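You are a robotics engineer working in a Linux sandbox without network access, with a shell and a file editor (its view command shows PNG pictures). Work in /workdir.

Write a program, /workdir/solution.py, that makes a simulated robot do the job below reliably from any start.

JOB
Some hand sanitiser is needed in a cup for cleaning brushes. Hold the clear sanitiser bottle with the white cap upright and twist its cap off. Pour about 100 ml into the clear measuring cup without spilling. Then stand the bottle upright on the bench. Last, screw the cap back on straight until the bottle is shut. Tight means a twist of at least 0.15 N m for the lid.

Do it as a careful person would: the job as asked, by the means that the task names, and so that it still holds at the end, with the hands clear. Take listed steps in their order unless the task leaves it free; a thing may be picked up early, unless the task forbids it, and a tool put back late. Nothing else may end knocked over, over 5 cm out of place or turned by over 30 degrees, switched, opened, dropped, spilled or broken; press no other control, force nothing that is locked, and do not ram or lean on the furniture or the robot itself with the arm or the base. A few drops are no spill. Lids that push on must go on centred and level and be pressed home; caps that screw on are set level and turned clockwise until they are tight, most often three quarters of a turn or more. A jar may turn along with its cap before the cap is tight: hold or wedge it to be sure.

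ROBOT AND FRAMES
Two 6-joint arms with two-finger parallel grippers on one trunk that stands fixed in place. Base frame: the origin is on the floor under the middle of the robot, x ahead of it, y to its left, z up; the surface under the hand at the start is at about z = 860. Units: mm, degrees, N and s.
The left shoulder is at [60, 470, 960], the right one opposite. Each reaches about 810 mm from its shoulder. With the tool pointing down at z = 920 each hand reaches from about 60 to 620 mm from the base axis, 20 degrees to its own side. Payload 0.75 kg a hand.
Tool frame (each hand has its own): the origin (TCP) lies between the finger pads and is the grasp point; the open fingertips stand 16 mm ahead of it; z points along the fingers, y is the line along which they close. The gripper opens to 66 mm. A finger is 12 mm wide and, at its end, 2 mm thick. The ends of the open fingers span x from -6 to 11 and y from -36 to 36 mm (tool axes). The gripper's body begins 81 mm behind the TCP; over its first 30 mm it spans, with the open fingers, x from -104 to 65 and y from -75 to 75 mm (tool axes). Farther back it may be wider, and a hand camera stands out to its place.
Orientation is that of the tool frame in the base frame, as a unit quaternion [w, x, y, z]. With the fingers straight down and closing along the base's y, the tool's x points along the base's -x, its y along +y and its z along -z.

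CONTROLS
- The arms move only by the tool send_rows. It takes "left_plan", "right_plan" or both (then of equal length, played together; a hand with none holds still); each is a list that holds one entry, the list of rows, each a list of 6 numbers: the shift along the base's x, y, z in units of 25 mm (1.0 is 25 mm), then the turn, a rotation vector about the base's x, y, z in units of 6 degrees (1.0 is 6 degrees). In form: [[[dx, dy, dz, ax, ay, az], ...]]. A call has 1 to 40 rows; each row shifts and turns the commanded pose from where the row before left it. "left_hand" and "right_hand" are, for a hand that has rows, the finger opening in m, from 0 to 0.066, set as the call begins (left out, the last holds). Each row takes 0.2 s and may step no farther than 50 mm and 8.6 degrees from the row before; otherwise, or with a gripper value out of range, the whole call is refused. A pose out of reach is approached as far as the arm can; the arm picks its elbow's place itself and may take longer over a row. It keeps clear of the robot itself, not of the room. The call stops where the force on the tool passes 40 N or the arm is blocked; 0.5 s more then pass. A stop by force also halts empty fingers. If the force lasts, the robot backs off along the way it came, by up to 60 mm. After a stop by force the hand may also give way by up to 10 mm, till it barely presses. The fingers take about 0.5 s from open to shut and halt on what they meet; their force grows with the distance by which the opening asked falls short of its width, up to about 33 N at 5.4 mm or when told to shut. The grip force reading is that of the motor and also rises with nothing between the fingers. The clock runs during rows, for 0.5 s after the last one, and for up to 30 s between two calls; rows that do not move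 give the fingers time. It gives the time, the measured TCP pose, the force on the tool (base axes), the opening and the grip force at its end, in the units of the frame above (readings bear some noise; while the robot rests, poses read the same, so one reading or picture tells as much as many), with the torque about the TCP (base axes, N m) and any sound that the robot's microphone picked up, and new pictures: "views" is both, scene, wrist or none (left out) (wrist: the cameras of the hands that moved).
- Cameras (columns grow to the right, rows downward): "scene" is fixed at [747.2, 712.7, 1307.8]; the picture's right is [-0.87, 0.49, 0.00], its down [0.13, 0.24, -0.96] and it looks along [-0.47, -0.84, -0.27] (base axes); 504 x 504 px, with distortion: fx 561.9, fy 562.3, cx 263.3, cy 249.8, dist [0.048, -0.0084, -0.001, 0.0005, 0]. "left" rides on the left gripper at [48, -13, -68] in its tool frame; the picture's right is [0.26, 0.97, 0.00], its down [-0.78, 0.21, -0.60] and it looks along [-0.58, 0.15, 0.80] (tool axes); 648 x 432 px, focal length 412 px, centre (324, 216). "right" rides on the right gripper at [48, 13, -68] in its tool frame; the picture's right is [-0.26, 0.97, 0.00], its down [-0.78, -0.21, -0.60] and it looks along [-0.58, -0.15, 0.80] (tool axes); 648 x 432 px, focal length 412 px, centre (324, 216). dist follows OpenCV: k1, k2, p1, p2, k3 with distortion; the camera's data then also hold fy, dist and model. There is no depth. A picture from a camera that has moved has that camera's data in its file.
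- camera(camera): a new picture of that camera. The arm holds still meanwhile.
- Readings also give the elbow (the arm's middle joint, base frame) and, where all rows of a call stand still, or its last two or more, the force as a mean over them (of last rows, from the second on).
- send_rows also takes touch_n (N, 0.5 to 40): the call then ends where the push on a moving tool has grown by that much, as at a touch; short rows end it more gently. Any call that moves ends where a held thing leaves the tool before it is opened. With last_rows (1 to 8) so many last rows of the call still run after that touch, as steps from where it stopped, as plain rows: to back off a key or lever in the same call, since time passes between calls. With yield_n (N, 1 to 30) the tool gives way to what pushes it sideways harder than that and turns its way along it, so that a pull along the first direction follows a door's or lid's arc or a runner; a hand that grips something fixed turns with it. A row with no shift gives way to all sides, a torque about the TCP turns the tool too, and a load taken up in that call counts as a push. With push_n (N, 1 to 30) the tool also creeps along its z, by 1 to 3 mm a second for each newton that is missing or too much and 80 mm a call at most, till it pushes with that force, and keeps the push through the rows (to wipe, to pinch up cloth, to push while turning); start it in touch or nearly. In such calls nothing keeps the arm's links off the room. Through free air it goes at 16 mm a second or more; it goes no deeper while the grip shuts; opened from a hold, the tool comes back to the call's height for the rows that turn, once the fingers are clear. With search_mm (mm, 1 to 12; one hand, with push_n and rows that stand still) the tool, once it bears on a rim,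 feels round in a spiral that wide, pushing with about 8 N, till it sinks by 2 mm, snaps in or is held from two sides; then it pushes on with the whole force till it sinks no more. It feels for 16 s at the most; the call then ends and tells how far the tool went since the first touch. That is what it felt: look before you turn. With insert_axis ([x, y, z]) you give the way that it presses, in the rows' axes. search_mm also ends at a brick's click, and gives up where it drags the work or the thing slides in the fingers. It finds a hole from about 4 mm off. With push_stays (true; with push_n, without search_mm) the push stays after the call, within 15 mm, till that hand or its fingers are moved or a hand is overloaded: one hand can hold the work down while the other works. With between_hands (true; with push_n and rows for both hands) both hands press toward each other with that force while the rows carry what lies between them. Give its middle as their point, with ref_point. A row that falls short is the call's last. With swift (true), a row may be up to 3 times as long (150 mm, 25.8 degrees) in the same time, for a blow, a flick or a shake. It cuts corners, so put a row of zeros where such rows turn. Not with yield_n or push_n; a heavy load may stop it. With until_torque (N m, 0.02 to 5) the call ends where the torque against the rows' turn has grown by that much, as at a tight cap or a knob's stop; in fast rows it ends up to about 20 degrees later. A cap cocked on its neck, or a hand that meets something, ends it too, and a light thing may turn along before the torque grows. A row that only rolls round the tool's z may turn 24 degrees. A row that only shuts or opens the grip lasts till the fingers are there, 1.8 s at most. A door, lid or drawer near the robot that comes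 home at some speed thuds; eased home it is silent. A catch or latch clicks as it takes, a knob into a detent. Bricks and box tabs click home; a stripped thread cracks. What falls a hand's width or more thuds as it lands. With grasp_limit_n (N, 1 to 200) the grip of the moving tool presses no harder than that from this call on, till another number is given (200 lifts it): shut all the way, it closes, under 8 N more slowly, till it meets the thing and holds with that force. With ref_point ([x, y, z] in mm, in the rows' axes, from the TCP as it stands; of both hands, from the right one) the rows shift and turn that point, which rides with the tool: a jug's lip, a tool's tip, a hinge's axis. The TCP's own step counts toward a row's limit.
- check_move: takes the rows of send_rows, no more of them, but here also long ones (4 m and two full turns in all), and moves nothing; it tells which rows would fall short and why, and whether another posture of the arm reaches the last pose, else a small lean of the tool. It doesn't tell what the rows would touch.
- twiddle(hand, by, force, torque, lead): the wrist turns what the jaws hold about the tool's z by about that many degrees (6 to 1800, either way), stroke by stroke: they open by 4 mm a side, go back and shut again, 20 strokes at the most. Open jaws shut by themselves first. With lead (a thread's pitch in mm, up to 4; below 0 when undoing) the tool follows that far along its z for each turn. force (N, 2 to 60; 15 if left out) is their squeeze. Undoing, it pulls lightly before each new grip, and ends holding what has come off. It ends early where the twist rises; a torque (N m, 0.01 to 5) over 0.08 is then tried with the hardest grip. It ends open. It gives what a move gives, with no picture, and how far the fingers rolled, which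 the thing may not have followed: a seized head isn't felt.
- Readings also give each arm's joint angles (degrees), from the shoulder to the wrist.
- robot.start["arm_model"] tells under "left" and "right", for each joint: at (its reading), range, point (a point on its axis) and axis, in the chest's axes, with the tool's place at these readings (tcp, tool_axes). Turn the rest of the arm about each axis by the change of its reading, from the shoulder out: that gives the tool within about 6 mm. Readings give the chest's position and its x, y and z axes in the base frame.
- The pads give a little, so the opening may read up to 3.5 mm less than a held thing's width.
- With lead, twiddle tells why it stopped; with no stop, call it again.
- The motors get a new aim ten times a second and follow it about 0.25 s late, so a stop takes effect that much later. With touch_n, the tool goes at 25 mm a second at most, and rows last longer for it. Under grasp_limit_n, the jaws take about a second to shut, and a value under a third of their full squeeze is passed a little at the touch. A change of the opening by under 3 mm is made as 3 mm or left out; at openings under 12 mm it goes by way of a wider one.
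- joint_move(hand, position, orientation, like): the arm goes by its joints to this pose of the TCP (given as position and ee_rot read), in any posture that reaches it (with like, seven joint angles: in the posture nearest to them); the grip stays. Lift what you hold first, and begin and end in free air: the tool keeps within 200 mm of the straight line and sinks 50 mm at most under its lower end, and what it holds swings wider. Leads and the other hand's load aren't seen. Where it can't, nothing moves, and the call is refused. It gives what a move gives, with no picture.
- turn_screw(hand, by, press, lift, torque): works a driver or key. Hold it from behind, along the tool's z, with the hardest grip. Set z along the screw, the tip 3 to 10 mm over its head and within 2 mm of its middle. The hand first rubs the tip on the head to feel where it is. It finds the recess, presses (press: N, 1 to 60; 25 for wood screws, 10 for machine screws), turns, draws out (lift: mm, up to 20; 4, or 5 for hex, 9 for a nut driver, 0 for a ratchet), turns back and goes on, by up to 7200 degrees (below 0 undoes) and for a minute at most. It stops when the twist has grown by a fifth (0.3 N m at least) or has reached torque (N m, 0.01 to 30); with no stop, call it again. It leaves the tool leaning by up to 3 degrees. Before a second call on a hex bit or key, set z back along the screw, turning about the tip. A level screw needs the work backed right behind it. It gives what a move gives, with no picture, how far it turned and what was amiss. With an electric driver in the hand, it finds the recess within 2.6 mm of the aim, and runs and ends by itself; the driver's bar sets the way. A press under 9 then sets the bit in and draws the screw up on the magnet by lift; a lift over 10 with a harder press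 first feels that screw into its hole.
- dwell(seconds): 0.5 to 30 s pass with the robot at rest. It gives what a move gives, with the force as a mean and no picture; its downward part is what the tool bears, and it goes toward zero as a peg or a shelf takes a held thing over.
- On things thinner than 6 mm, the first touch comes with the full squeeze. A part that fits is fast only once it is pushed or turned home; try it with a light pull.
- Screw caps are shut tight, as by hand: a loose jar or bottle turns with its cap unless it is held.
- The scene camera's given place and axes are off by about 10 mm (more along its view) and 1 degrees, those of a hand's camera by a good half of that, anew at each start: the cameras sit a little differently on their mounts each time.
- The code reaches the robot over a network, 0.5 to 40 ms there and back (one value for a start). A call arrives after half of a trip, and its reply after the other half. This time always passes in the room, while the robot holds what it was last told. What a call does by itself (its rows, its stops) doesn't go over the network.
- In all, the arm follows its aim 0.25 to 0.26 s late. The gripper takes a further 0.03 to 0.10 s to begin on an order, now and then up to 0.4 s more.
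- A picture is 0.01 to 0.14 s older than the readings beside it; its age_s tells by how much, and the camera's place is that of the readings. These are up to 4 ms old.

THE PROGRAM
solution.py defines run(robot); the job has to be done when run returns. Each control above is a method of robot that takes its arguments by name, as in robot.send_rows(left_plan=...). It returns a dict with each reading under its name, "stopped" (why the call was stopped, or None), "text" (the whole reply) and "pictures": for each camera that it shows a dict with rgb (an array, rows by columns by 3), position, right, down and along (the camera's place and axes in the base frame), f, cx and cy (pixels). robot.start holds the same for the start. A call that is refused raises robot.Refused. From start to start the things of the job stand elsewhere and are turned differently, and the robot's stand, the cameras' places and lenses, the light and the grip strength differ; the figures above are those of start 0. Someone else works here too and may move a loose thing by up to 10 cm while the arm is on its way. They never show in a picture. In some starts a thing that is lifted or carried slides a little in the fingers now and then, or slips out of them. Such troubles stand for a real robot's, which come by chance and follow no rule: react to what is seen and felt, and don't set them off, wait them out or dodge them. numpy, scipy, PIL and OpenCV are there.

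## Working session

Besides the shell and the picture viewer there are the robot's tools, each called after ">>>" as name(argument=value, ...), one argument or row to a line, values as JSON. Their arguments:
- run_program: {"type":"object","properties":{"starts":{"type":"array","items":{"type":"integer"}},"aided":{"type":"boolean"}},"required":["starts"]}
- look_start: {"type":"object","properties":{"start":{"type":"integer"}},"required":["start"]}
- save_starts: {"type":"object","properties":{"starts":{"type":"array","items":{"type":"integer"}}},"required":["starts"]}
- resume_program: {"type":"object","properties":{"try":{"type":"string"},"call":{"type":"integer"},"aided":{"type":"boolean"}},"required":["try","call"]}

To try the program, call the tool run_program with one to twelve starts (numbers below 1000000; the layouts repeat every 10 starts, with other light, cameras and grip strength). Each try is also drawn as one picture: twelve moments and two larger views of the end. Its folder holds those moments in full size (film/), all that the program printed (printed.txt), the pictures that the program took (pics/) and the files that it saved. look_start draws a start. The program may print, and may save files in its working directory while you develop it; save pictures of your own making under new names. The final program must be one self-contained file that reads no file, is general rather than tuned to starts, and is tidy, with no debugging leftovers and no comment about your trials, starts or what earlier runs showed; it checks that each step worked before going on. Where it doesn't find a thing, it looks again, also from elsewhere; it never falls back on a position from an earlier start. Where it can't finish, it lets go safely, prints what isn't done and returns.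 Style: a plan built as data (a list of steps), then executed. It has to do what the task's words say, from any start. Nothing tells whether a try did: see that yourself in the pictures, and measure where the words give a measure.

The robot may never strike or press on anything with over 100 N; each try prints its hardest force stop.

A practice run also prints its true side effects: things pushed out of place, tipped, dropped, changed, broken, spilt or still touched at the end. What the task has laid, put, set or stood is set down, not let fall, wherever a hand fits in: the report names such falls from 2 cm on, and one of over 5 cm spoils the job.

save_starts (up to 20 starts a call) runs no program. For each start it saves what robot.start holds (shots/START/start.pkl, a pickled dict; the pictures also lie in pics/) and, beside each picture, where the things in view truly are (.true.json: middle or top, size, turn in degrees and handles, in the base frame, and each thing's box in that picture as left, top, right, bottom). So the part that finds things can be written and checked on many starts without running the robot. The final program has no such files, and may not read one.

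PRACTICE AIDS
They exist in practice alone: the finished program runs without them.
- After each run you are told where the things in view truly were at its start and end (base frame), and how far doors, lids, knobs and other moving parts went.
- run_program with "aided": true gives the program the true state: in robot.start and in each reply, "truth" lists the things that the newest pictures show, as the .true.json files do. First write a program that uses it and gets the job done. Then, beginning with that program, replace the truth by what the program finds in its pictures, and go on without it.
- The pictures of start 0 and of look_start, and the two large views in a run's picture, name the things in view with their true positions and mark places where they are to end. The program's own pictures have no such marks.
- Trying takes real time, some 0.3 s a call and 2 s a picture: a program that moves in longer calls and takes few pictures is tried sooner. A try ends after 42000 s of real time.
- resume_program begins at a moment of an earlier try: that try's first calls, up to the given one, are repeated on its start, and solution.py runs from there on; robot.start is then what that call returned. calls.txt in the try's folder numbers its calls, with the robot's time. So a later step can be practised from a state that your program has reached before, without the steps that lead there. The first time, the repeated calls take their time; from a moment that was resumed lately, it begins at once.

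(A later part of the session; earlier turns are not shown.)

```bash
cd /workdir && cat src/e_motion.py src/f_plan.py
```

```text
# ---------------------------------------------------------------- moving the arms

DEAD_BAND = np.array([0.3, 1.7, 0.9, 0.1, 0.3, 0.1])  # command that a joint's friction swallows on reversing
SAG = np.array([0.0, -1.0, -0.5, 0.0, 0.0, 0.0])  # how far the command leads a joint, friction aside
STILL = [0.0] * 6


class Trouble(Exception):
    """A step did not work out."""


def between(a, b, shift=25.0, rotation=5.0):
    """Poses on the straight way from a to b, at most so far apart; a itself is left out."""
    step = a.step_to(b)
    n = math.ceil(max(np.linalg.norm(step[:3]) / shift, np.linalg.norm(step[3:]) / rotation, 1e-6))
    return [a.stepped(step * k / n) for k in range(1, n + 1)]


def densify(poses, shift=25.0, rotation=5.0):
    return [p for a, b in zip(poses, poses[1:]) for p in between(a, b, shift, rotation)]


class Rig:
    """The robot, spoken to in true (calibrated) poses."""

    def __init__(self, robot):
        self.robot, self.now = robot, robot.start
        self.calibration = Calibration({hand: self.read_pose(hand).inverse() * self.view_of(hand, self.now).read
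                                        for hand in SIDE})
        self.slack = {hand: np.zeros(6) for hand in SIDE}
        self.aim = {hand: self.read_pose(hand) for hand in SIDE}

    def call(self, control, **arguments):
        try:
            reply = getattr(self.robot, control)(**arguments)
        except self.robot.Refused as refusal:
            raise Trouble("the robot refused: %s" % refusal) from refusal
        if "left_position" in reply:
            self.now = reply
        return reply

    # readings

    def joints(self, hand):
        q, s = self.now[hand + "_joint angles"], SIDE[hand]
        return np.array([s * q[0], q[1], q[3], s * q[4], q[5], s * q[6]], float)

    def read_pose(self, hand):
        w, x, y, z = self.now[hand + "_ee_rot"]
        return Pose(self.now[hand + "_position"], Rotation.from_quat([x, y, z, w]).as_matrix())

    def pose(self, hand):
        return self.calibration.true_pose(hand, self.joints(hand), self.read_pose(hand))

    def gap(self, hand):
        return self.now[hand + "_finger_gap"]

    def view_of(self, hand, reply):
        return View(hand, reply["pictures"][hand], self.joints(hand))

    def look(self, hand):
        """A new calibrated picture from a hand's camera."""
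        view = self.view_of(hand, self.call("camera", camera=hand))
        view.free = self.calibration.free.get(hand, view.free)
        self.calibration.place(view)
        return view

    # moves

    def _motor_angles(self, hand, pose, near):
        q = joints_for(hand, pose.shifted(-self.calibration.lift), near)
        if joint_room(q) < -5:
            raise Trouble("the %s hand cannot reach where it has to go" % hand)
        return q - self.calibration.joint_errors(hand)

    def _rows(self, hand, poses):
        """Rows along the poses, with the dead band added wherever a joint reverses."""
        q = turned_at = joints_for(hand, self.read_pose(hand), self.joints(hand))
        commanded = joints_for(hand, self.aim[hand], q)
        lead, rows = commanded - q - self.slack[hand], []
        for pose in poses:
            q = self._motor_angles(hand, pose, q)
            moves = np.abs(q - turned_at) > 0.08
            self.slack[hand] = np.where(moves, np.sign(q - turned_at) * DEAD_BAND / 2, self.slack[hand])
            turned_at = np.where(moves, q, turned_at)
            for target in between(self.aim[hand], forward(hand, q + lead + self.slack[hand]), 48, 8.4):
                rows.append((self.aim[hand].step_to(target) / [25, 25, 25, 6, 6, 6]).tolist())
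                self.aim[hand] = target
        return rows

    def _forget_aim(self, hand):
        """After a move that did not run to its end, the command lies where the arm is."""
        self.aim[hand], self.slack[hand] = self.read_pose(hand), -SAG

    def follow(self, paths, shift=25.0, rotation=5.0, rest=0, **options):
        """Take hands straight through lists of poses, then rest for so many rows."""
        plans = {hand: self._rows(hand, densify([self.pose(hand)] + list(poses), shift, rotation))
                 for hand, poses in paths.items()}
        n = max(len(rows) for rows in plans.values()) + rest
        for k in range(0, n, 40):
            chunk = {hand + "_plan": [(rows + [STILL] * (n - len(rows)))[k:k + 40]] for hand, rows in plans.items()}
            reply = self.call("send_rows", **chunk, **options)
            if reply["stopped"] or "short by" in reply["text"]:
                for hand in plans:
                    self._forget_aim(hand)
                break
        return reply

    def go(self, hand, *poses, **options):
        """A move through free air."""
        reply = self.follow({hand: poses}, **options)
        if reply["stopped"]:
            raise Trouble("the %s hand was stopped: %s" % (hand, reply["stopped"]))

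    def settle(self, hand, pose, beside=1.0, height=2.0, tilt=0.7, tries=6):
        """Creep onto a pose in free air, as near as so many tries get."""
        for _ in range(tries):
            miss = self.pose(hand).step_to(pose)
            level = abs(miss[2]) < height
            DEBUG('settle', hand, miss)  #D
            if level and math.hypot(*miss[:2]) < beside and np.linalg.norm(miss[3:]) < tilt:
                return
            self.go(hand, pose.shifted(-UP * miss[2] * level), shift=10, rest=1)
        DEBUG('unsettled', hand, self.pose(hand).step_to(pose))  #D

    def swing(self, hand, pose):
        """Go to a pose joint by joint, which may pass a straight wrist."""
        q, s = self._motor_angles(hand, pose, None), SIDE[hand]
        slack = np.sign(q - self.joints(hand)) * DEAD_BAND / 2
        aim = forward(hand, q)
        x, y, z, w = Rotation.from_matrix(aim.R).as_quat().tolist()
        like = np.array([s * q[0], q[1], 0, q[2], s * q[3], q[4], s * q[5]]).tolist()
        reply = self.call("joint_move", hand=hand, position=aim.p.tolist(), orientation=[w, x, y, z], like=like)
        self.aim[hand], self.slack[hand] = aim, slack
        if reply["stopped"]:
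            self._forget_aim(hand)
            raise Trouble("the %s arm was stopped: %s" % (hand, reply["stopped"]))

    def lower(self, hand, floor, keep=0.0):
        """Sink till something, expected at about that height, bears the tool. Returns how far above it that was.

        The command is left keep mm deeper, so that the soft arm goes on pressing lightly.
        """
        height, lag = self.pose(hand).p[2] - floor, 0.0
        while lag < 20 and height > -10:
            step = min(max(height, 0) + 5, 26 - lag)
            self.go(hand, self.pose(hand).shifted(-UP * step), shift=5, rest=1)
            sunk = height + floor - self.pose(hand).p[2]
            height, lag = height - sunk, step - sunk + lag * (sunk < 1.5)
            DEBUG('lower', hand, '%.1f %.1f -> %.1f lag %.1f' % (step, sunk, height, lag), self.now[hand + '_wrist_force'])  #D
            if sunk < 1.5 and height < 3:
                break
        self.aim[hand] = self.aim[hand].shifted(UP * (lag - keep))
        self.call("send_rows", **{hand + "_plan": [[[0.0, 0.0, float(lag - keep) / 25, 0.0, 0.0, 0.0]]]})
        return height

    def screw(self, hand, to, pace, **options):
        """Roll the last joint to an angle, by pace degrees a row, rising or sinking with the cap's thread."""
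        start, by = self.pose(hand), to - self.joints(hand)[5]
        angles = np.linspace(0, by, math.ceil(abs(by) / pace + 1e-6) + 1)[1:]
        poses = [Pose(start.p - UP * THREAD_PITCH * a / 360, start.R @ about_z(a)) for a in angles]
        return self.follow({hand: poses}, rotation=pace + 1, **options)

    def fingers(self, hand, opening):
        self.call("send_rows", **{hand + "_plan": [[STILL] * 3], hand + "_hand": opening / 1000})
        return self.gap(hand)
# ---------------------------------------------------------------- choosing hands, headings and places

GRIP_HEIGHT = 100.0  # of the holding hand's TCP over the bottle's foot
CAP_GRIP = 3.0  # of the other hand's TCP over the cap's top
STAND_OFF = 90.0
LOW_CARRY, HIGH_CARRY = 35.0, 135.0
CAP_LIFT = 58.0  # from the shut cap to where the neck's ring shows beyond it
WOUND_UP = 160.0  # roll of the tool at either end of a stroke on the cap

# Pitch of the tool and distance of its camera, the best first.
WATCHING = ((68, 270), (60, 300), (68, 340), (56, 380), (50, 450))
SEEKING = ((78, 340), (68, 400), (58, 480))

# Tilt of the bottle, and how far its lip then is before the cup's middle and over the cup's rim.
POUR_PATH = np.array([[0, 85, 118], [30, 35, 98], [50, 15, 68], [70, 12, 44], [85, 12, 32], [105, 10, 27]], float)

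# Balls (x, y, z, radius in the tool's frame) that cover a hand, and the bottle in it.
HAND_BALLS = np.array(
    [[0, s * y, z, r] for s in (-1, 1) for y, z, r in ((35, 8, 9), (40, -18, 14), (50, -48, 20), (53, -78, 22))]
    + [[46, 0, -78, 30]]
    + [[x, y, z, 33] for x in (-72, -20, 33) for y in (-45, 0, 45) for z in (-112, -155)], float)
BOTTLE_BALLS = np.array([[x, 0, 0, BOTTLE_RADIUS] for x in (80, 45, 10, -25)], float)


def arm_balls(hand, q, laden=False):
    points, _, tool = chain(hand, q)
    local = np.r_[HAND_BALLS, BOTTLE_BALLS] if laden else HAND_BALLS
    links = np.r_[np.linspace(points[1], points[2], 4), np.linspace(points[2], points[3], 5)[1:]]
    return np.r_[np.c_[tool.to_world(local[:, :3]), local[:, 3]], np.c_[links, np.full(len(links), 48.0)]]


def way_of(hand, poses):
    """Joint angles along a way of tool poses, or None where the arm cannot follow it smoothly."""
    way = []
    for pose in poses:
        q = joints_for(hand, pose, way[-1] if way else None)
        if joint_room(q) < 6 or q[2] < 28 or abs(q[4]) < 14 or way and np.abs(q - way[-1]).max() > 50:
            return None
        way.append(q)
    return way


def balls_along(hand, poses, laden=False):
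    way = way_of(hand, poses)
    return None if way is None else np.concatenate([arm_balls(hand, q, laden) for q in way])


def room_to_things(balls, things):
    """Least distance from balls to upright cylinders (x, y, radius, top) and to the bench."""
    if balls is None:
        return -np.inf
    things = np.reshape(things, (-1, 4))
    beside = np.linalg.norm(balls[:, None, :2] - things[:, :2], axis=2) - things[:, 2]
    above = balls[:, None, 2] - things[:, 3]
    distance = np.hypot(np.maximum(beside, 0), np.maximum(above, 0)) - balls[:, 3:]
    return distance.min(initial=1e3)


def room_between(a, b):
    if a is None or b is None:
        return -np.inf
    return (spatial.distance.cdist(a[:, :3], b[:, :3]) - a[:, 3:] - b[:, 3]).min()


def cramped(room, enough=40.0):
    """Cost of having only so much room."""
    return np.inf if room < 6 else max(0.0, enough - room) ** 2 / 20


def bottle_at(foot):
    return [foot[0], foot[1], BOTTLE_RADIUS, BENCH + SHUT_HEIGHT]


def cup_at(foot):
    return [foot[0], foot[1], CUP_RADIUS, BENCH + CUP_HEIGHT]


def cap_at(top):
    return [top[0], top[1], CAP_RADIUS, top[2]]


def radial(hand, point):
    return heading_of(point - SHOULDER[hand])


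def holding(foot, heading):
    """The level tool round a standing bottle."""
    return Pose(foot + UP * GRIP_HEIGHT, tool_axes(heading, 0))


def over_cap(hand, top, roll=0.0):
    """The tool straight down on a cap whose top is there."""
    return Pose(top, tool_axes(radial(hand, top), 90, roll)) * Pose([-1, 0, -CAP_GRIP])


def raised(pose, z):
    return pose.shifted(UP * max(0, z - pose.p[2]))


def approach(grip):
    """From above and behind to a standing bottle."""
    behind = grip.shifted(-grip.R[:, 2] * STAND_OFF)
    return [behind.shifted(UP * 160), behind, grip]


def carry(hand, start, end, things):
    """The cheaper of the low and the high way between two poses with the bottle, and its cost."""
    options = []
    for height, extra in ((LOW_CARRY, 0), (HIGH_CARRY, 60)):
        way = [start] + [raised(pose, BENCH + GRIP_HEIGHT + height) for pose in (start, end)] + [end]
        balls = balls_along(hand, [start] + densify(way, 40, 12), laden=True)
        options.append((cramped(room_to_things(balls, things)) + extra + np.linalg.norm(end.p - start.p) / 40, way[1:]))
    return min(options, key=lambda option: option[0])


def pouring(cup, heading, side, tilt, in_hand=None):
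    """The tool's pose that tips the bottle to one side of its heading, with the lip over the cup."""
    in_hand = in_hand or holding(np.zeros(3), 0).inverse()
    forwards = toward(heading + 90 * side)
    before, over = (np.interp(tilt, POUR_PATH[:, 0], POUR_PATH[:, k]) for k in (1, 2))
    tipped = turn(np.cross(UP, forwards) * tilt)
    level = tool_axes(heading, 0)
    R = tipped @ align(level @ in_hand.R[:, 2], UP) @ level
    mouth = cup - forwards * before + UP * (CUP_HEIGHT + over) - tipped @ forwards * MOUTH_RADIUS
    return Pose(mouth - R @ in_hand.to_world(UP * BOTTLE_HEIGHT), R)


def pour_way(cup, heading, side):
    return [pouring(cup, heading, side, tilt) for tilt in range(0, 106, 15)]


def strain(hand, pose):
    """Cost of a stretched arm or an awkward wrist."""
    q = joints_for(hand, pose)
    return 0.002 * q[3] ** 2 + 0.02 * max(0, 55 - q[2]) ** 2 + 0.05 * max(0, 30 - abs(q[4])) ** 2


def best(options, count=1):
    """The cheapest of (cost, ...) tuples, those that cannot be done left out."""
    return sorted((option for option in options if np.isfinite(option[0])), key=lambda option: option[0])[:count]


def grip_options(hand, foot, things):
    for heading in radial(hand, foot) + np.arange(-48, 49, 8):
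        way = approach(holding(foot, heading))
        cost = cramped(room_to_things(balls_along(hand, way[:1] + densify(way, 45)), things))
        if np.isfinite(cost):
            yield cost + strain(hand, way[-1]), heading


def pour_options(hand, cup, things):
    for heading in radial(hand, cup) + np.arange(-48, 49, 8):
        for side in (-1, 1):
            way = pour_way(cup, heading, side)
            cost = cramped(room_to_things(balls_along(hand, way, laden=True), things))
            if np.isfinite(cost):
                yield cost + strain(hand, way[0]) + strain(hand, way[-2]), heading, side


def spot_options(hand, things, spots):
    """Places where this hand can hold the bottle while the other one reaches the cap from above."""
    for spot in spots:
        top = over_cap(OTHER[hand], spot + UP * SHUT_HEIGHT)
        above = balls_along(OTHER[hand], [top.shifted(UP * (CAP_LIFT + 25)), top])
        cost = cramped(room_to_things(above, things)) + cramped(room_to_things(np.array([[*spot, 40]]), things))
        if np.isfinite(cost):
            for own, heading in best(grip_options(hand, spot, things)):
                yield cost + own + strain(OTHER[hand], top), spot, heading


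def choose_hands(bottle, cup, others, spots):
    """Which hand takes the bottle and along what heading, and where and how it holds it for the other."""
    things, plans = [cup_at(cup), *others], []
    for hand in SIDE:
        grips, pours = best(grip_options(hand, bottle, things), 3), best(pour_options(hand, cup, others), 6)
        for spot_cost, spot, heading in best(spot_options(hand, things, [bottle, *spots]), 8) if grips and pours else []:
            held = holding(spot, heading)
            fetch = best((cost + carry(hand, holding(bottle, h), held, things)[0], h) for cost, h in grips)
            pour = best((cost + carry(hand, held, pouring(cup, h, s, 0), things)[0],) for cost, h, s in pours)
            if fetch and pour:
                plans.append((spot_cost + fetch[0][0] + pour[0][0], hand, fetch[0][1], spot, heading))
    if not best(plans):
        raise Trouble("neither hand has a clear way to the bottle and the cup")
    return best(plans)[0][1:]


def lookouts(hand, camera, target, ranges, things, busy):
    """Poses, at the given (pitch, distance), from which a camera sees the target past the busy other arm."""
    for heading in radial(hand, target) + np.arange(-60, 61, 15):
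        for rank, (pitch, distance) in enumerate(ranges):
            R = tool_axes(heading, pitch)
            pose = Pose(target - R @ camera.to_world(UP * distance), R)
            balls = balls_along(hand, [pose.shifted(UP * 50), pose])
            sight = np.c_[np.linspace(pose.to_world(camera.p), target - UP * 20, 10), np.full(10, 20.0)]
            cost = cramped(room_to_things(balls, things)) + cramped(room_between(balls, busy), 60)
            cost += cramped(room_between(sight, busy), 30) + cramped(room_to_things(sight[:6], things), 20)
            if np.isfinite(cost):
                yield cost + strain(hand, pose) + 8 * rank, pose


def choose_pour(hand, camera, start, cup, others):
    """Heading and side to pour from, and the pose from which the other hand, with that camera, watches."""
    things, options = [cup_at(cup), *others], []
    for cost, heading, side in best(pour_options(hand, cup, others), 10):
        carry_cost, way = carry(hand, start, pouring(cup, heading, side, 0), things)
        if np.isfinite(carry_cost):
            poses = [start] + densify([start, *way], 100, 30) + pour_way(cup, heading, side)[2::2]
            busy = np.concatenate([balls_along(hand, [pose], laden=True) for pose in poses])
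            for watch_cost, watch in best(lookouts(OTHER[hand], camera, cup + UP * 45, WATCHING, things, busy)):
                options.append((cost + carry_cost + watch_cost, heading, side, watch))
    if not best(options):
        raise Trouble("there is no clear way to pour into the cup and watch it")
    return best(options)[0][1:]


def cap_ways(hand, top, things, busy):
    """Poses on a cap on the bench whose top is there, with the hand rolled this way or that."""
    for roll in np.linspace(-WOUND_UP, WOUND_UP, 9):
        pose = over_cap(hand, top, roll)
        balls = balls_along(hand, [pose.shifted(UP * z) for z in (230, 150, 100, 50, 0)])
        cost = cramped(room_to_things(balls, things)) + cramped(room_between(balls, busy), 60)
        if np.isfinite(cost):
            yield cost + strain(hand, pose) + (roll + WOUND_UP) / 20, pose


def choose_cap_place(hand, bottle, cup, spots, things, busy):
    """The pose in which to lay the cap down: near the bottle, and out of its way to the cup."""
    track, options = np.linspace(bottle, cup, 12), []
    for spot in sorted(spots, key=lambda spot: np.linalg.norm(spot - bottle) + np.linalg.norm(spot - SHOULDER[hand])):
        cost = cramped(np.linalg.norm(track - spot, axis=1).min() - 80, 70) + np.linalg.norm(spot - bottle) / 10
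        if np.isfinite(cost) and len(options) < 30:
            options += [(cost + own, pose) for own, pose in best(cap_ways(hand, spot + UP * CAP_HEIGHT, things, busy))]
    if not best(options):
        raise Trouble("there is no room to lay the cap down")
    return best(options)[0][1]


def by_joints(hand, start, end, step):
    """Joint angles on the way, at most step apart, as a swing goes; None if it is out of reach."""
    a, b = joints_for(hand, start), joints_for(hand, end)
    if a is None or joint_room(b) < 3:
        return None
    return np.linspace(a, b, math.ceil(np.abs(b - a).max() / step + 1e-6) + 1)


def choose_flight(hand, start, end, things, busy):
    """The poses, at or above both ends, between which an empty hand can swing clear of everything."""
    options = []
    for heights in grid([BENCH + 240, BENCH + 240, 0], [140, 140, 0], 70)[:, :2]:
        a, b = raised(start, heights[0]), raised(end, heights[1])
        way = by_joints(hand, a, b, 12)
        if way is not None and min(way[0, 2], way[-1, 2]) > 24:
            balls = np.concatenate([arm_balls(hand, q) for q in way])
            room = min(room_to_things(balls, things), room_between(balls, busy), balls[:, 2].min() - BENCH - 40)
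            options.append((cramped(room, 70) + (a.p[2] + b.p[2]) / 10, a, b))
    if not best(options):
        raise Trouble("the %s arm has no clear way" % hand)
    return best(options)[0][1:]
```

```bash
cd /workdir && cat src/g_steps.py src/h_run.py src/z_dev.py
```

```text
# ---------------------------------------------------------------- the steps

# Poses (x, y, z, heading, pitch, roll) of the right hand; the left hand mirrors them.
SURVEY = np.array([(350, -430, 1190, 90, 90, -5), (360, -340, 1170, -15, 70, -80), (210, -320, 1210, -5, 85, -80),
                   (310, -350, 1180, 75, 35, 90), (280, -200, 1210, 50, 85, 70), (240, -160, 1180, 65, 70, 70)], float)
ELSEWHERE = np.array([25, -20, 0, -8, -4, 12], float)  # added to them for each further survey
PARKED = (280, -330, 1190, 35, 90, 0)
MOVED = 15.0  # a thing found farther than this from its place has been moved
FIRST_TILT, LAST_TILT = 66.0, 104.0
TIGHT = 0.22  # N m


def mirrored(hand, stop):
    x, y, z, heading, pitch, roll = stop
    return Pose([x, y * SIDE[hand], z], tool_axes(heading * SIDE[hand], pitch, roll * SIDE[hand]))


class Job:
    """What is known and what has been chosen so far."""

    def __init__(self, robot):
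        self.rig = Rig(robot)
        self.surveys = 0
        self.bottle = self.cup = None  # their feet
        self.cap = None  # its top, while it lies on the bench
        self.capped = True
        self.shut = None  # height of the shut cap's top, as the helper sees it
        self.spots, self.others = [], []
        self.holder = self.helper = None  # the hands for the bottle and for the cap
        self.spot = self.heading = None  # where and how the bottle is held for the helper
        self.in_hand = None  # the bottle's foot in the holder's tool
        self.pour_heading = self.pour_side = None
        self.watching = False  # whether the helper looks at the cup
        self.empty = None  # the helper's view of the empty cup
        self.poured = 0.0

    def clutter(self):
        """All that stands on the bench but the bottle and the cup."""
        others = [o for o in self.others if min(math.dist(o[:2], p[:2]) for p in (self.bottle, self.cup)) > 45]
        return others if self.cap is None else [cap_at(self.cap), *others]

    def things(self):
        """All that the bottle has to keep clear of."""
        return [cup_at(self.cup), *self.clutter()]

    def everything(self):
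        return self.things() if self.holds_bottle() else [bottle_at(self.bottle), *self.things()]

    def other_arm(self, hand):
        other = OTHER[hand]
        return arm_balls(other, self.rig.joints(other), laden=other == self.holder and self.holds_bottle())

    def holds_bottle(self):
        return self.holder is not None and 42 < self.rig.gap(self.holder) < 60

    def holds_cap(self):
        return self.helper is not None and 21 < self.rig.gap(self.helper) < 31

    def pouring(self, tilt):
        return pouring(self.cup, self.pour_heading, self.pour_side, tilt, self.in_hand)

    def tilt(self):
        return angle_between(self.held_bottle().R[:, 2], UP)

    def held_bottle(self):
        return self.rig.pose(self.holder) * self.in_hand

    def see_grip(self):
        """Look how the bottle sits in the fingers now."""
        if not self.holds_bottle():
            raise Trouble("the bottle has slipped out")
        self.in_hand = bottle_in_hand(self.rig.look(self.holder), self.rig.pose(self.holder)) or self.in_hand

    def bottle_stands(self):
        """Whether a new look shows the bottle in the fingers, upright on its spot."""
        if not self.holds_bottle():
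            return False
        self.see_grip()
        return self.tilt() < 4 and np.linalg.norm(self.held_bottle().p - self.spot) < 12

    def see_cap(self):
        """Look how the cap sits in the fingers; returns the picture and the cap's top in the tool's frame."""
        view = self.rig.look(self.helper)
        held = cap_in_hand(view, self.rig.pose(self.helper)) if self.holds_cap() else None
        if held is None:
            raise Trouble("the cap is not seen in the fingers")
        return view, held

    def travel(self, hand, pose):
        """Take an empty hand to a pose, over everything on the bench."""
        start = self.rig.pose(hand)
        up, over = choose_flight(hand, start, pose, self.everything(), self.other_arm(hand))
        if up.p[2] > start.p[2] + 5:
            self.rig.go(hand, up)
        self.rig.swing(hand, over)
        self.rig.go(hand, pose, rest=2)

    def seek(self, hand, look, near, height):
        """Look for a thing, with its middle at that height, from one side after another."""
        target = np.r_[near[:2], BENCH + height]
        options = best(lookouts(hand, self.rig.calibration.camera(hand), target, SEEKING, self.everything(),
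                                self.other_arm(hand)), 27)
        views = []
        while options and len(views) < 4:
            pose = options[0][1]
            options = [option for option in options if np.linalg.norm(option[1].p - pose.p) > 90]
            self.travel(hand, pose)
            views.append(self.rig.look(hand))
            found = locate(views, look, near, 70 + 60 * len(views))
            if found is not None:
                return found
        raise Trouble("it is not to be seen near (%.0f, %.0f)" % (near[0], near[1]))


def on_bench(foot):
    return np.r_[foot[:2], BENCH]


def survey(job):
    rig = job.rig
    first = [rig.view_of(hand, rig.robot.start) for hand in SIDE if not job.surveys and "pictures" in rig.now]
    stops, views = (SURVEY + job.surveys * ELSEWHERE)[::-1 if job.surveys % 2 else 1], first
    job.surveys += 1
    for stop in stops:
        ways = {hand: by_joints(hand, rig.pose(hand), mirrored(hand, stop), 6) for hand in SIDE}
        rig.follow({hand: [forward(hand, q) for q in way[1:]] for hand, way in ways.items()}, 45, 8, rest=4)
        views += [rig.look(hand) for hand in SIDE]
    rig.calibration.add(views)
    if rig.calibration.solve() < 400:
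        raise Trouble("the pictures share too little to calibrate the arms")
    DEBUG('cal', rig.calibration.errors, rig.calibration.lift)  #D
    found = [locate(views, look, np.array([480, 0, BENCH]), (260, 480)) for look in (SHUT_BOTTLE, CUP)]
    for name, foot in zip(("bottle", "cup"), found):
        if foot is None:
            raise Trouble("the %s is not to be seen" % name)
    job.bottle, job.cup = (on_bench(foot) for foot in found)
    job.spots, job.others = map_bench(views, found)


def share_work(job):
    job.holder, _, job.spot, job.heading = choose_hands(job.bottle, job.cup, job.clutter(), job.spots)
    job.helper = OTHER[job.holder]
    DEBUG('hands', job.holder, job.spot, job.heading)  #D
    job.travel(job.helper, mirrored(job.helper, PARKED))


def release_bottle(job):
    if job.in_hand:
        job.bottle, job.in_hand = on_bench(job.held_bottle().p), None
    job.rig.fingers(job.holder, 66)


def back_off(job):
    """Open the holder's fingers and take them back and up from the bottle."""
    release_bottle(job)
    tool = job.rig.pose(job.holder)
    if tool.p[2] < BENCH + SHUT_HEIGHT:
        above, behind, _ = approach(holding(job.bottle, heading_of(tool.R[:, 2])))
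        job.rig.go(job.holder, raised(behind, tool.p[2]), above, shift=15)


def close_on_bottle(job, heading):
    rig, hand = job.rig, job.holder
    grip = holding(job.bottle, heading)
    rig.go(hand, grip, shift=10, rest=1)
    rig.settle(hand, grip, beside=2, height=4, tries=3)
    rig.fingers(hand, 0)
    job.in_hand = rig.pose(hand).inverse() * Pose(job.bottle, about_z(heading))
    job.see_grip()


def take_bottle(job):
    rig, hand = job.rig, job.holder
    back_off(job)
    before = job.bottle
    job.bottle = on_bench(job.seek(hand, SHUT_BOTTLE if job.capped else OPEN_BOTTLE, job.bottle, 110))
    if job.capped and np.linalg.norm(job.bottle - before) > MOVED:
        job.travel(hand, mirrored(hand, PARKED))
        share_work(job)
        hand = job.holder
    grips = best((cost + 0.05 * abs(heading - radial(hand, job.bottle) - job.heading + radial(hand, job.spot)), heading)
                 for cost, heading in grip_options(hand, job.bottle, job.things()))
    if not grips:
        raise Trouble("there is no clear way to the bottle")
    heading = grips[0][1]
    job.travel(hand, approach(holding(job.bottle, heading))[0])
    for distance in (STAND_OFF, 55):
        rig.go(hand, holding(job.bottle - toward(heading) * distance, heading), shift=20, rest=2)
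        seen = locate([rig.look(hand)], CAP_FROM_BELOW if job.capped else RING_FROM_BELOW, job.bottle, 110)
        if seen is None or np.linalg.norm(seen - job.bottle) > MOVED:
            raise Trouble("the bottle is not where it was")
        job.bottle = on_bench(seen)
    close_on_bottle(job, heading)


def carry_bottle(job, end):
    """Carry the upright bottle till it is over, or at, a pose."""
    rig, hand = job.rig, job.holder
    cost, (up, over, _) = carry(hand, rig.pose(hand), end, job.things())
    if not np.isfinite(cost):
        raise Trouble("there is no clear way to carry the bottle")
    rig.go(hand, up, shift=12)
    job.see_grip()
    slid = max(0.0, np.linalg.norm(job.in_hand.p) - GRIP_HEIGHT)
    rig.go(hand, *[pose.shifted(UP * slid) for pose in (up, over)], shift=20, rest=1)
    job.see_grip()


def rest_bottle(job, keep=0.0):
    """Lower the held bottle till the bench bears it."""
    floor = job.rig.pose(job.holder).p[2] - job.held_bottle().p[2] + BENCH
    if abs(job.rig.lower(job.holder, floor, keep)) > 9:
        raise Trouble("the bottle does not come down on the bench")


def set_bottle_down(job):
    """Carry the bottle to its spot, lower it truly upright and open the fingers."""
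    rig, hand = job.rig, job.holder
    carry_bottle(job, holding(job.spot, job.heading))
    bottle = job.held_bottle()
    above = Pose(job.spot + UP * 14, align(bottle.R[:, 2], UP) @ bottle.R) * job.in_hand.inverse()
    rig.go(hand, above, shift=12, rest=1)
    rig.settle(hand, above, beside=4, height=12, tilt=1, tries=3)
    rest_bottle(job)
    job.see_grip()
    if job.tilt() > 6 or job.held_bottle().p[2] > BENCH + 9:
        raise Trouble("the bottle does not stand flat")
    release_bottle(job)


def stand_bottle(job):
    """Have the bottle stand on its spot, with the holder pressing it lightly on the bench."""
    right_bottle(job)
    if not job.bottle_stands():
        set_bottle_down(job)
        seen = locate([job.rig.look(job.holder)], RING_FROM_BELOW, job.bottle, 16)
        if seen is None:
            raise Trouble("the bottle is not seen standing between the fingers")
        job.bottle = on_bench(seen)
        close_on_bottle(job, job.heading)
    rest_bottle(job, keep=6)


def close_on_cap(job, pose):
    """From a little above a pose on the cap, centre the helper on it and grip it. Returns where its top was."""
    rig, hand = job.rig, job.helper
    top = locate([rig.look(hand)], CAP_TOP, pose.p - UP * CAP_GRIP, 110)
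    if top is None or math.dist(top[:2], pose.p[:2]) > MOVED:
        raise Trouble("the cap is not where it was")
    pose = Pose(top, pose.R) * Pose([-1, 0, -CAP_GRIP])
    rig.go(hand, pose.shifted(UP * 20), pose, shift=7, rest=1)
    rig.settle(hand, pose, beside=1.2, height=1.8, tries=4)
    rig.fingers(hand, 0)
    if not job.holds_cap():
        raise Trouble("the fingers have missed the cap")
    return top


def grip_cap_on_neck(job, roll):
    job.rig.fingers(job.helper, 66)
    pose = over_cap(job.helper, job.bottle + UP * SHUT_HEIGHT, roll)
    job.travel(job.helper, pose.shifted(UP * 38))
    top = close_on_cap(job, pose)
    job.shut = job.shut or top[2]


def twist_cap_off(job):
    rig, hand = job.rig, job.helper
    grip_cap_on_neck(job, WOUND_UP)
    rig.screw(hand, -WOUND_UP, 8.2)
    if not job.holds_cap():
        raise Trouble("the fingers have slipped off the cap")
    apart = rig.pose(hand).p[2] - rig.pose(job.holder).p[2]
    rig.go(hand, rig.pose(hand).shifted(UP * 22), shift=6, rest=1)
    DEBUG('lifted', rig.pose(hand).p[2] - rig.pose(job.holder).p[2] - apart)  #D
    if rig.pose(hand).p[2] - rig.pose(job.holder).p[2] < apart + 7:
        raise Trouble("the cap is still on its thread")
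    rig.go(hand, raised(rig.pose(hand), job.shut + CAP_GRIP + CAP_LIFT), shift=10, rest=2)
    job.capped = False
    DEBUG('ring', locate([job.see_cap()[0]], RING_FROM_ABOVE, job.bottle, 25))  #D


def level_cap(job, held, top):
    """The helper's pose that holds the cap level with its top there."""
    cap = job.rig.pose(job.helper) * held
    return Pose(top, align(cap.R[:, 2], UP) @ cap.R) * held.inverse()


def lay_cap_down(job):
    rig, hand = job.rig, job.helper
    pose = choose_cap_place(hand, job.bottle, job.cup, job.spots, job.everything(), job.other_arm(hand))
    rig.go(hand, raised(pose, rig.pose(hand).p[2]), pose.shifted(UP * 25), rest=1)
    _, held = job.see_cap()
    above = level_cap(job, held, pose.p + UP * 10)
    rig.settle(hand, above, beside=5, height=20, tilt=2.5, tries=2)
    if abs(rig.lower(hand, above.p[2] - 10 - CAP_GRIP)) > 9:
        raise Trouble("the cap does not come down on the bench")
    job.cap = (rig.pose(hand) * held).p
    rig.fingers(hand, 66)
    rig.go(hand, rig.pose(hand).shifted(UP * 60), shift=15, rest=2)
    seen = locate([rig.look(hand)], CAP_TOP, job.cap, 110)
    job.cap = job.cap if seen is None else seen


def watch_cup(job):
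    rig, hand = job.rig, job.helper
    right_bottle(job)
    job.empty = None
    for _ in range(3):
        job.pour_heading, job.pour_side, pose = choose_pour(
            job.holder, rig.calibration.camera(hand), rig.pose(job.holder), job.cup, job.clutter())
        DEBUG('pour', job.pour_heading, job.pour_side, pose.p, pose.R[:, 2] * 100)  #D
        job.travel(hand, pose)
        before, seen = job.cup, locate([rig.look(hand)], CUP, job.cup, 130)
        job.cup = on_bench(job.seek(hand, CUP, job.cup, 50) if seen is None else seen)
        job.watching = seen is not None and np.linalg.norm(job.cup - before) < MOVED
        if job.watching:
            return
    raise Trouble("the cup cannot be kept in view")


def see_cup(job):
    """The helper's view of the cup, which has to stand where it stood, and its foot in that view."""
    view = job.rig.look(job.helper)
    seen = locate([view], CUP, job.cup, 8)
    job.watching = seen is not None and np.linalg.norm(seen - job.cup) < MOVED
    if not job.watching:
        raise Trouble("the cup is not where it was")
    return view, seen


def tip(job, tilt, pace=5.0, **options):
    """Tip the bottle, with its lip over the cup, from where it is to another tilt."""
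    tilts = np.linspace(job.tilt(), tilt, math.ceil(abs(tilt - job.tilt()) / pace + 1e-6) + 1)[1:]
    job.rig.go(job.holder, *[job.pouring(t) for t in tilts], rotation=pace + 1, **options)


def right_bottle(job):
    if job.holds_bottle() and job.tilt() > 35:
        tip(job, 0, rest=1)


def dose(job, cup, tilt):
    """Tip further, slowly, till the cup is about to hold its dose; then stop the flow and read the still cup."""
    rig, rate, blind = job.rig, 0.0, 0
    time, seen = rig.now["t"], job.poured > 0
    while job.poured + 0.8 * rate < DOSE - 3 and tilt < LAST_TILT and blind < 3:
        wanted = 9.0 if job.poured < 0.7 * DOSE else 5.0
        tilt += np.clip(0.5 + 0.1 * (wanted - rate), -0.5, 0.8 if seen else 1.3)
        rig.go(job.holder, job.pouring(tilt), rest=1)
        reading = read_cup(rig.look(job.helper), job.empty, cup, job.poured - 10)
        blind = blind + 1 if reading is None and seen else 0
        if reading is not None:
            rate = max(0.0, 0.4 * rate + 0.6 * (reading - job.poured) / (rig.now["t"] - time))
            job.poured, time, seen = reading, rig.now["t"], True
        DEBUG('dose %.1f %.1f' % (tilt, job.tilt()), reading and round(reading), '%.1f' % rate, job.held_bottle().to_world([0, 0, 178]) - cup)  #D
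    tip(job, tilt - 12, pace=4, rest=8)
    reading = read_cup(rig.look(job.helper), job.empty, cup, job.poured - 20)
    DEBUG('still', reading)  #D
    if reading is None:
        raise Trouble("the level in the cup cannot be read")
    job.poured = reading
    return tilt


def pour(job):
    right_bottle(job)
    carry_bottle(job, job.pouring(0))
    see_cup(job)
    tip(job, 55)
    job.see_grip()
    tip(job, FIRST_TILT, pace=3)
    job.rig.settle(job.holder, job.pouring(FIRST_TILT), beside=3, height=4, tilt=1, tries=2)
    view, cup = see_cup(job)
    job.empty, tilt = view if job.poured == 0 else job.empty, FIRST_TILT
    for _ in range(6):
        tilt = dose(job, cup, tilt) - 2
        if job.poured > DOSE - 8 or tilt > LAST_TILT - 3:
            break
        tip(job, tilt, pace=2.5)
    right_bottle(job)
    if job.poured < DOSE - 15:
        raise Trouble("the cup holds only %.0f ml" % job.poured)


def pick_cap_up(job):
    rig, hand = job.rig, job.helper
    rig.fingers(hand, 66)
    job.cap = job.seek(hand, CAP_TOP, np.r_[job.cap[:2], BENCH + CAP_HEIGHT], CAP_HEIGHT)
    ways = best(cap_ways(hand, job.cap, [t for t in job.everything() if t != cap_at(job.cap)], job.other_arm(hand)))
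    if not ways:
        raise Trouble("there is no clear way to the cap")
    job.travel(hand, ways[0][1].shifted(UP * 38))
    close_on_cap(job, ways[0][1])
    rig.go(hand, raised(rig.pose(hand), job.shut + CAP_GRIP + CAP_LIFT), shift=20)


def take_cap(job):
    (twist_cap_off if job.capped else pick_cap_up)(job)


def seat_cap(job):
    """Set the held cap level on the neck, lined up with it in one picture that shows both."""
    rig, hand = job.rig, job.helper
    foot = job.bottle + UP * (job.shut - BENCH - SHUT_HEIGHT)
    over = over_cap(hand, foot + UP * (SHUT_HEIGHT + CAP_LIFT), -WOUND_UP)
    rig.go(hand, raised(rig.pose(hand), over.p[2]), shift=15)
    rig.go(hand, *[forward(hand, q) for q in by_joints(hand, rig.pose(hand), over, 6)[1:]], rotation=8, rest=1)
    rig.settle(hand, over, beside=3, height=5, tries=2)
    view, held = job.see_cap()
    foot = locate([view], RING_FROM_ABOVE, foot, 25, rise=1)
    if foot is None:
        raise Trouble("the neck is not to be seen")
    ready = level_cap(job, held, foot + UP * (BOTTLE_HEIGHT + CAP_HEIGHT + 5))
    rig.go(hand, ready, shift=8, rest=1)
    rig.settle(hand, ready, beside=0.7, height=3, tries=8)
    floor = ready.p[2] - (ready * held).p[2] + job.shut + SEATED
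    proud = rig.lower(hand, floor, keep=5)
    DEBUG('seat', (rig.pose(hand) * held).p - foot - UP * SHUT_HEIGHT)  #D
    if abs(proud) > 4:
        raise Trouble("the cap does not sink onto the neck")
    job.cap, job.capped = None, True


def tighten_cap(job):
    """Turn the seated cap till it has resisted twice at the same place."""
    rig, hand = job.rig, job.helper
    resisted = 0
    for _ in range(8):
        if rig.joints(hand)[5] > WOUND_UP - 25 or not job.holds_cap():
            grip_cap_on_neck(job, 0)
        before = rig.joints(hand)[5]
        stopped = rig.screw(hand, min(WOUND_UP, before + 60) if resisted else WOUND_UP, 4 if resisted else 8.2,
                            until_torque=TIGHT)["stopped"] or ""
        resisted = ("torque" in stopped) * (1 + resisted * (rig.joints(hand)[5] - before < 25))
        DEBUG('screw', before, rig.joints(hand)[5], rig.pose(hand).p, rig.now[hand + '_wrist_torque'], rig.now[job.holder + '_wrist_torque'])  #D
        if resisted == 2:
            return
    raise Trouble("the cap does not get tight")


def screw_cap_on(job):
    rig, hand = job.rig, job.helper
    seat_cap(job)
    tighten_cap(job)
    rig.fingers(hand, 66)
    rig.go(hand, raised(rig.pose(hand), job.shut + CAP_GRIP + 38), shift=10, rest=2)
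    top = locate([rig.look(hand)], CAP_TOP, np.r_[job.bottle[:2], job.shut], 25, rise=10)
    if top is None or top[2] > job.shut + 2.5:
        raise Trouble("the cap is not seen to be down on the neck")


def clear_helper(job):
    if job.holds_cap() and not job.capped:
        job.rig.go(job.helper, raised(job.rig.pose(job.helper), job.shut + CAP_GRIP + CAP_LIFT), shift=15)
        lay_cap_down(job)
    job.rig.fingers(job.helper, 66)
    job.travel(job.helper, mirrored(job.helper, PARKED))


def clear_holder(job):
    right_bottle(job)
    if job.holds_bottle() and not job.bottle_stands():
        set_bottle_down(job)
    back_off(job)
# ---------------------------------------------------------------- the plan

# A step is tried so many times. Before each try, whatever it needs and does not have is remedied.
Step = collections.namedtuple("Step", "name action needs tries")
Need = collections.namedtuple("Need", "met remedy")

BOTTLE_HELD = Need(Job.holds_bottle, take_bottle)
BOTTLE_STANDING = Need(Job.bottle_stands, stand_bottle)
CAP_HELD = Need(lambda job: job.holds_cap() and not job.capped, take_cap)
CUP_IN_VIEW = Need(lambda job: job.watching, watch_cup)

PLAN = [
    Step("find the bottle and the cup", survey, (), 3),
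    Step("share the work between the hands", share_work, (), 2),
    Step("take the bottle", take_bottle, (), 4),
    Step("stand the bottle where both hands reach it", stand_bottle, (BOTTLE_HELD,), 4),
    Step("twist the cap off", twist_cap_off, (BOTTLE_HELD, BOTTLE_STANDING), 4),
    Step("lay the cap down", lay_cap_down, (CAP_HELD,), 3),
    Step("pour %.0f ml" % DOSE, pour, (BOTTLE_HELD, CUP_IN_VIEW), 4),
    Step("stand the bottle on the bench", stand_bottle, (BOTTLE_HELD,), 4),
    Step("screw the cap on", screw_cap_on, (BOTTLE_HELD, BOTTLE_STANDING, CAP_HELD), 5),
]
LETTING_GO = [
    Step("take the cap's hand away", clear_helper, (), 2),
    Step("take the bottle's hand away", clear_holder, (), 3),
]


def attempt(job, step):
    """Whether the step has worked within its tries."""
    for _ in range(step.tries):
        DEBUG('STEP', step.name)  #D
        try:
            for need in step.needs:
                if not need.met(job):
                    need.remedy(job)
            step.action(job)
            return True
        except Trouble as trouble:
            print("Trying to %s: %s." % (step.name, trouble))
    return False


def run(robot):
    job = Job(robot)
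    undone = list(PLAN)
    while undone and attempt(job, undone[0]):
        undone.pop(0)
    if job.holder:
        undone += [step for step in LETTING_GO if not attempt(job, step)]
    print("The cup reads %.0f ml of the %.0f wanted." % (job.poured, DOSE))
    print("Not done: %s." % "; ".join(step.name for step in undone) if undone else "All steps are done.")
TAP = []
def DEBUG(*a):
    if TAP: print(TAP[0].n, 't%.0f' % TAP[0].t, *a)
```

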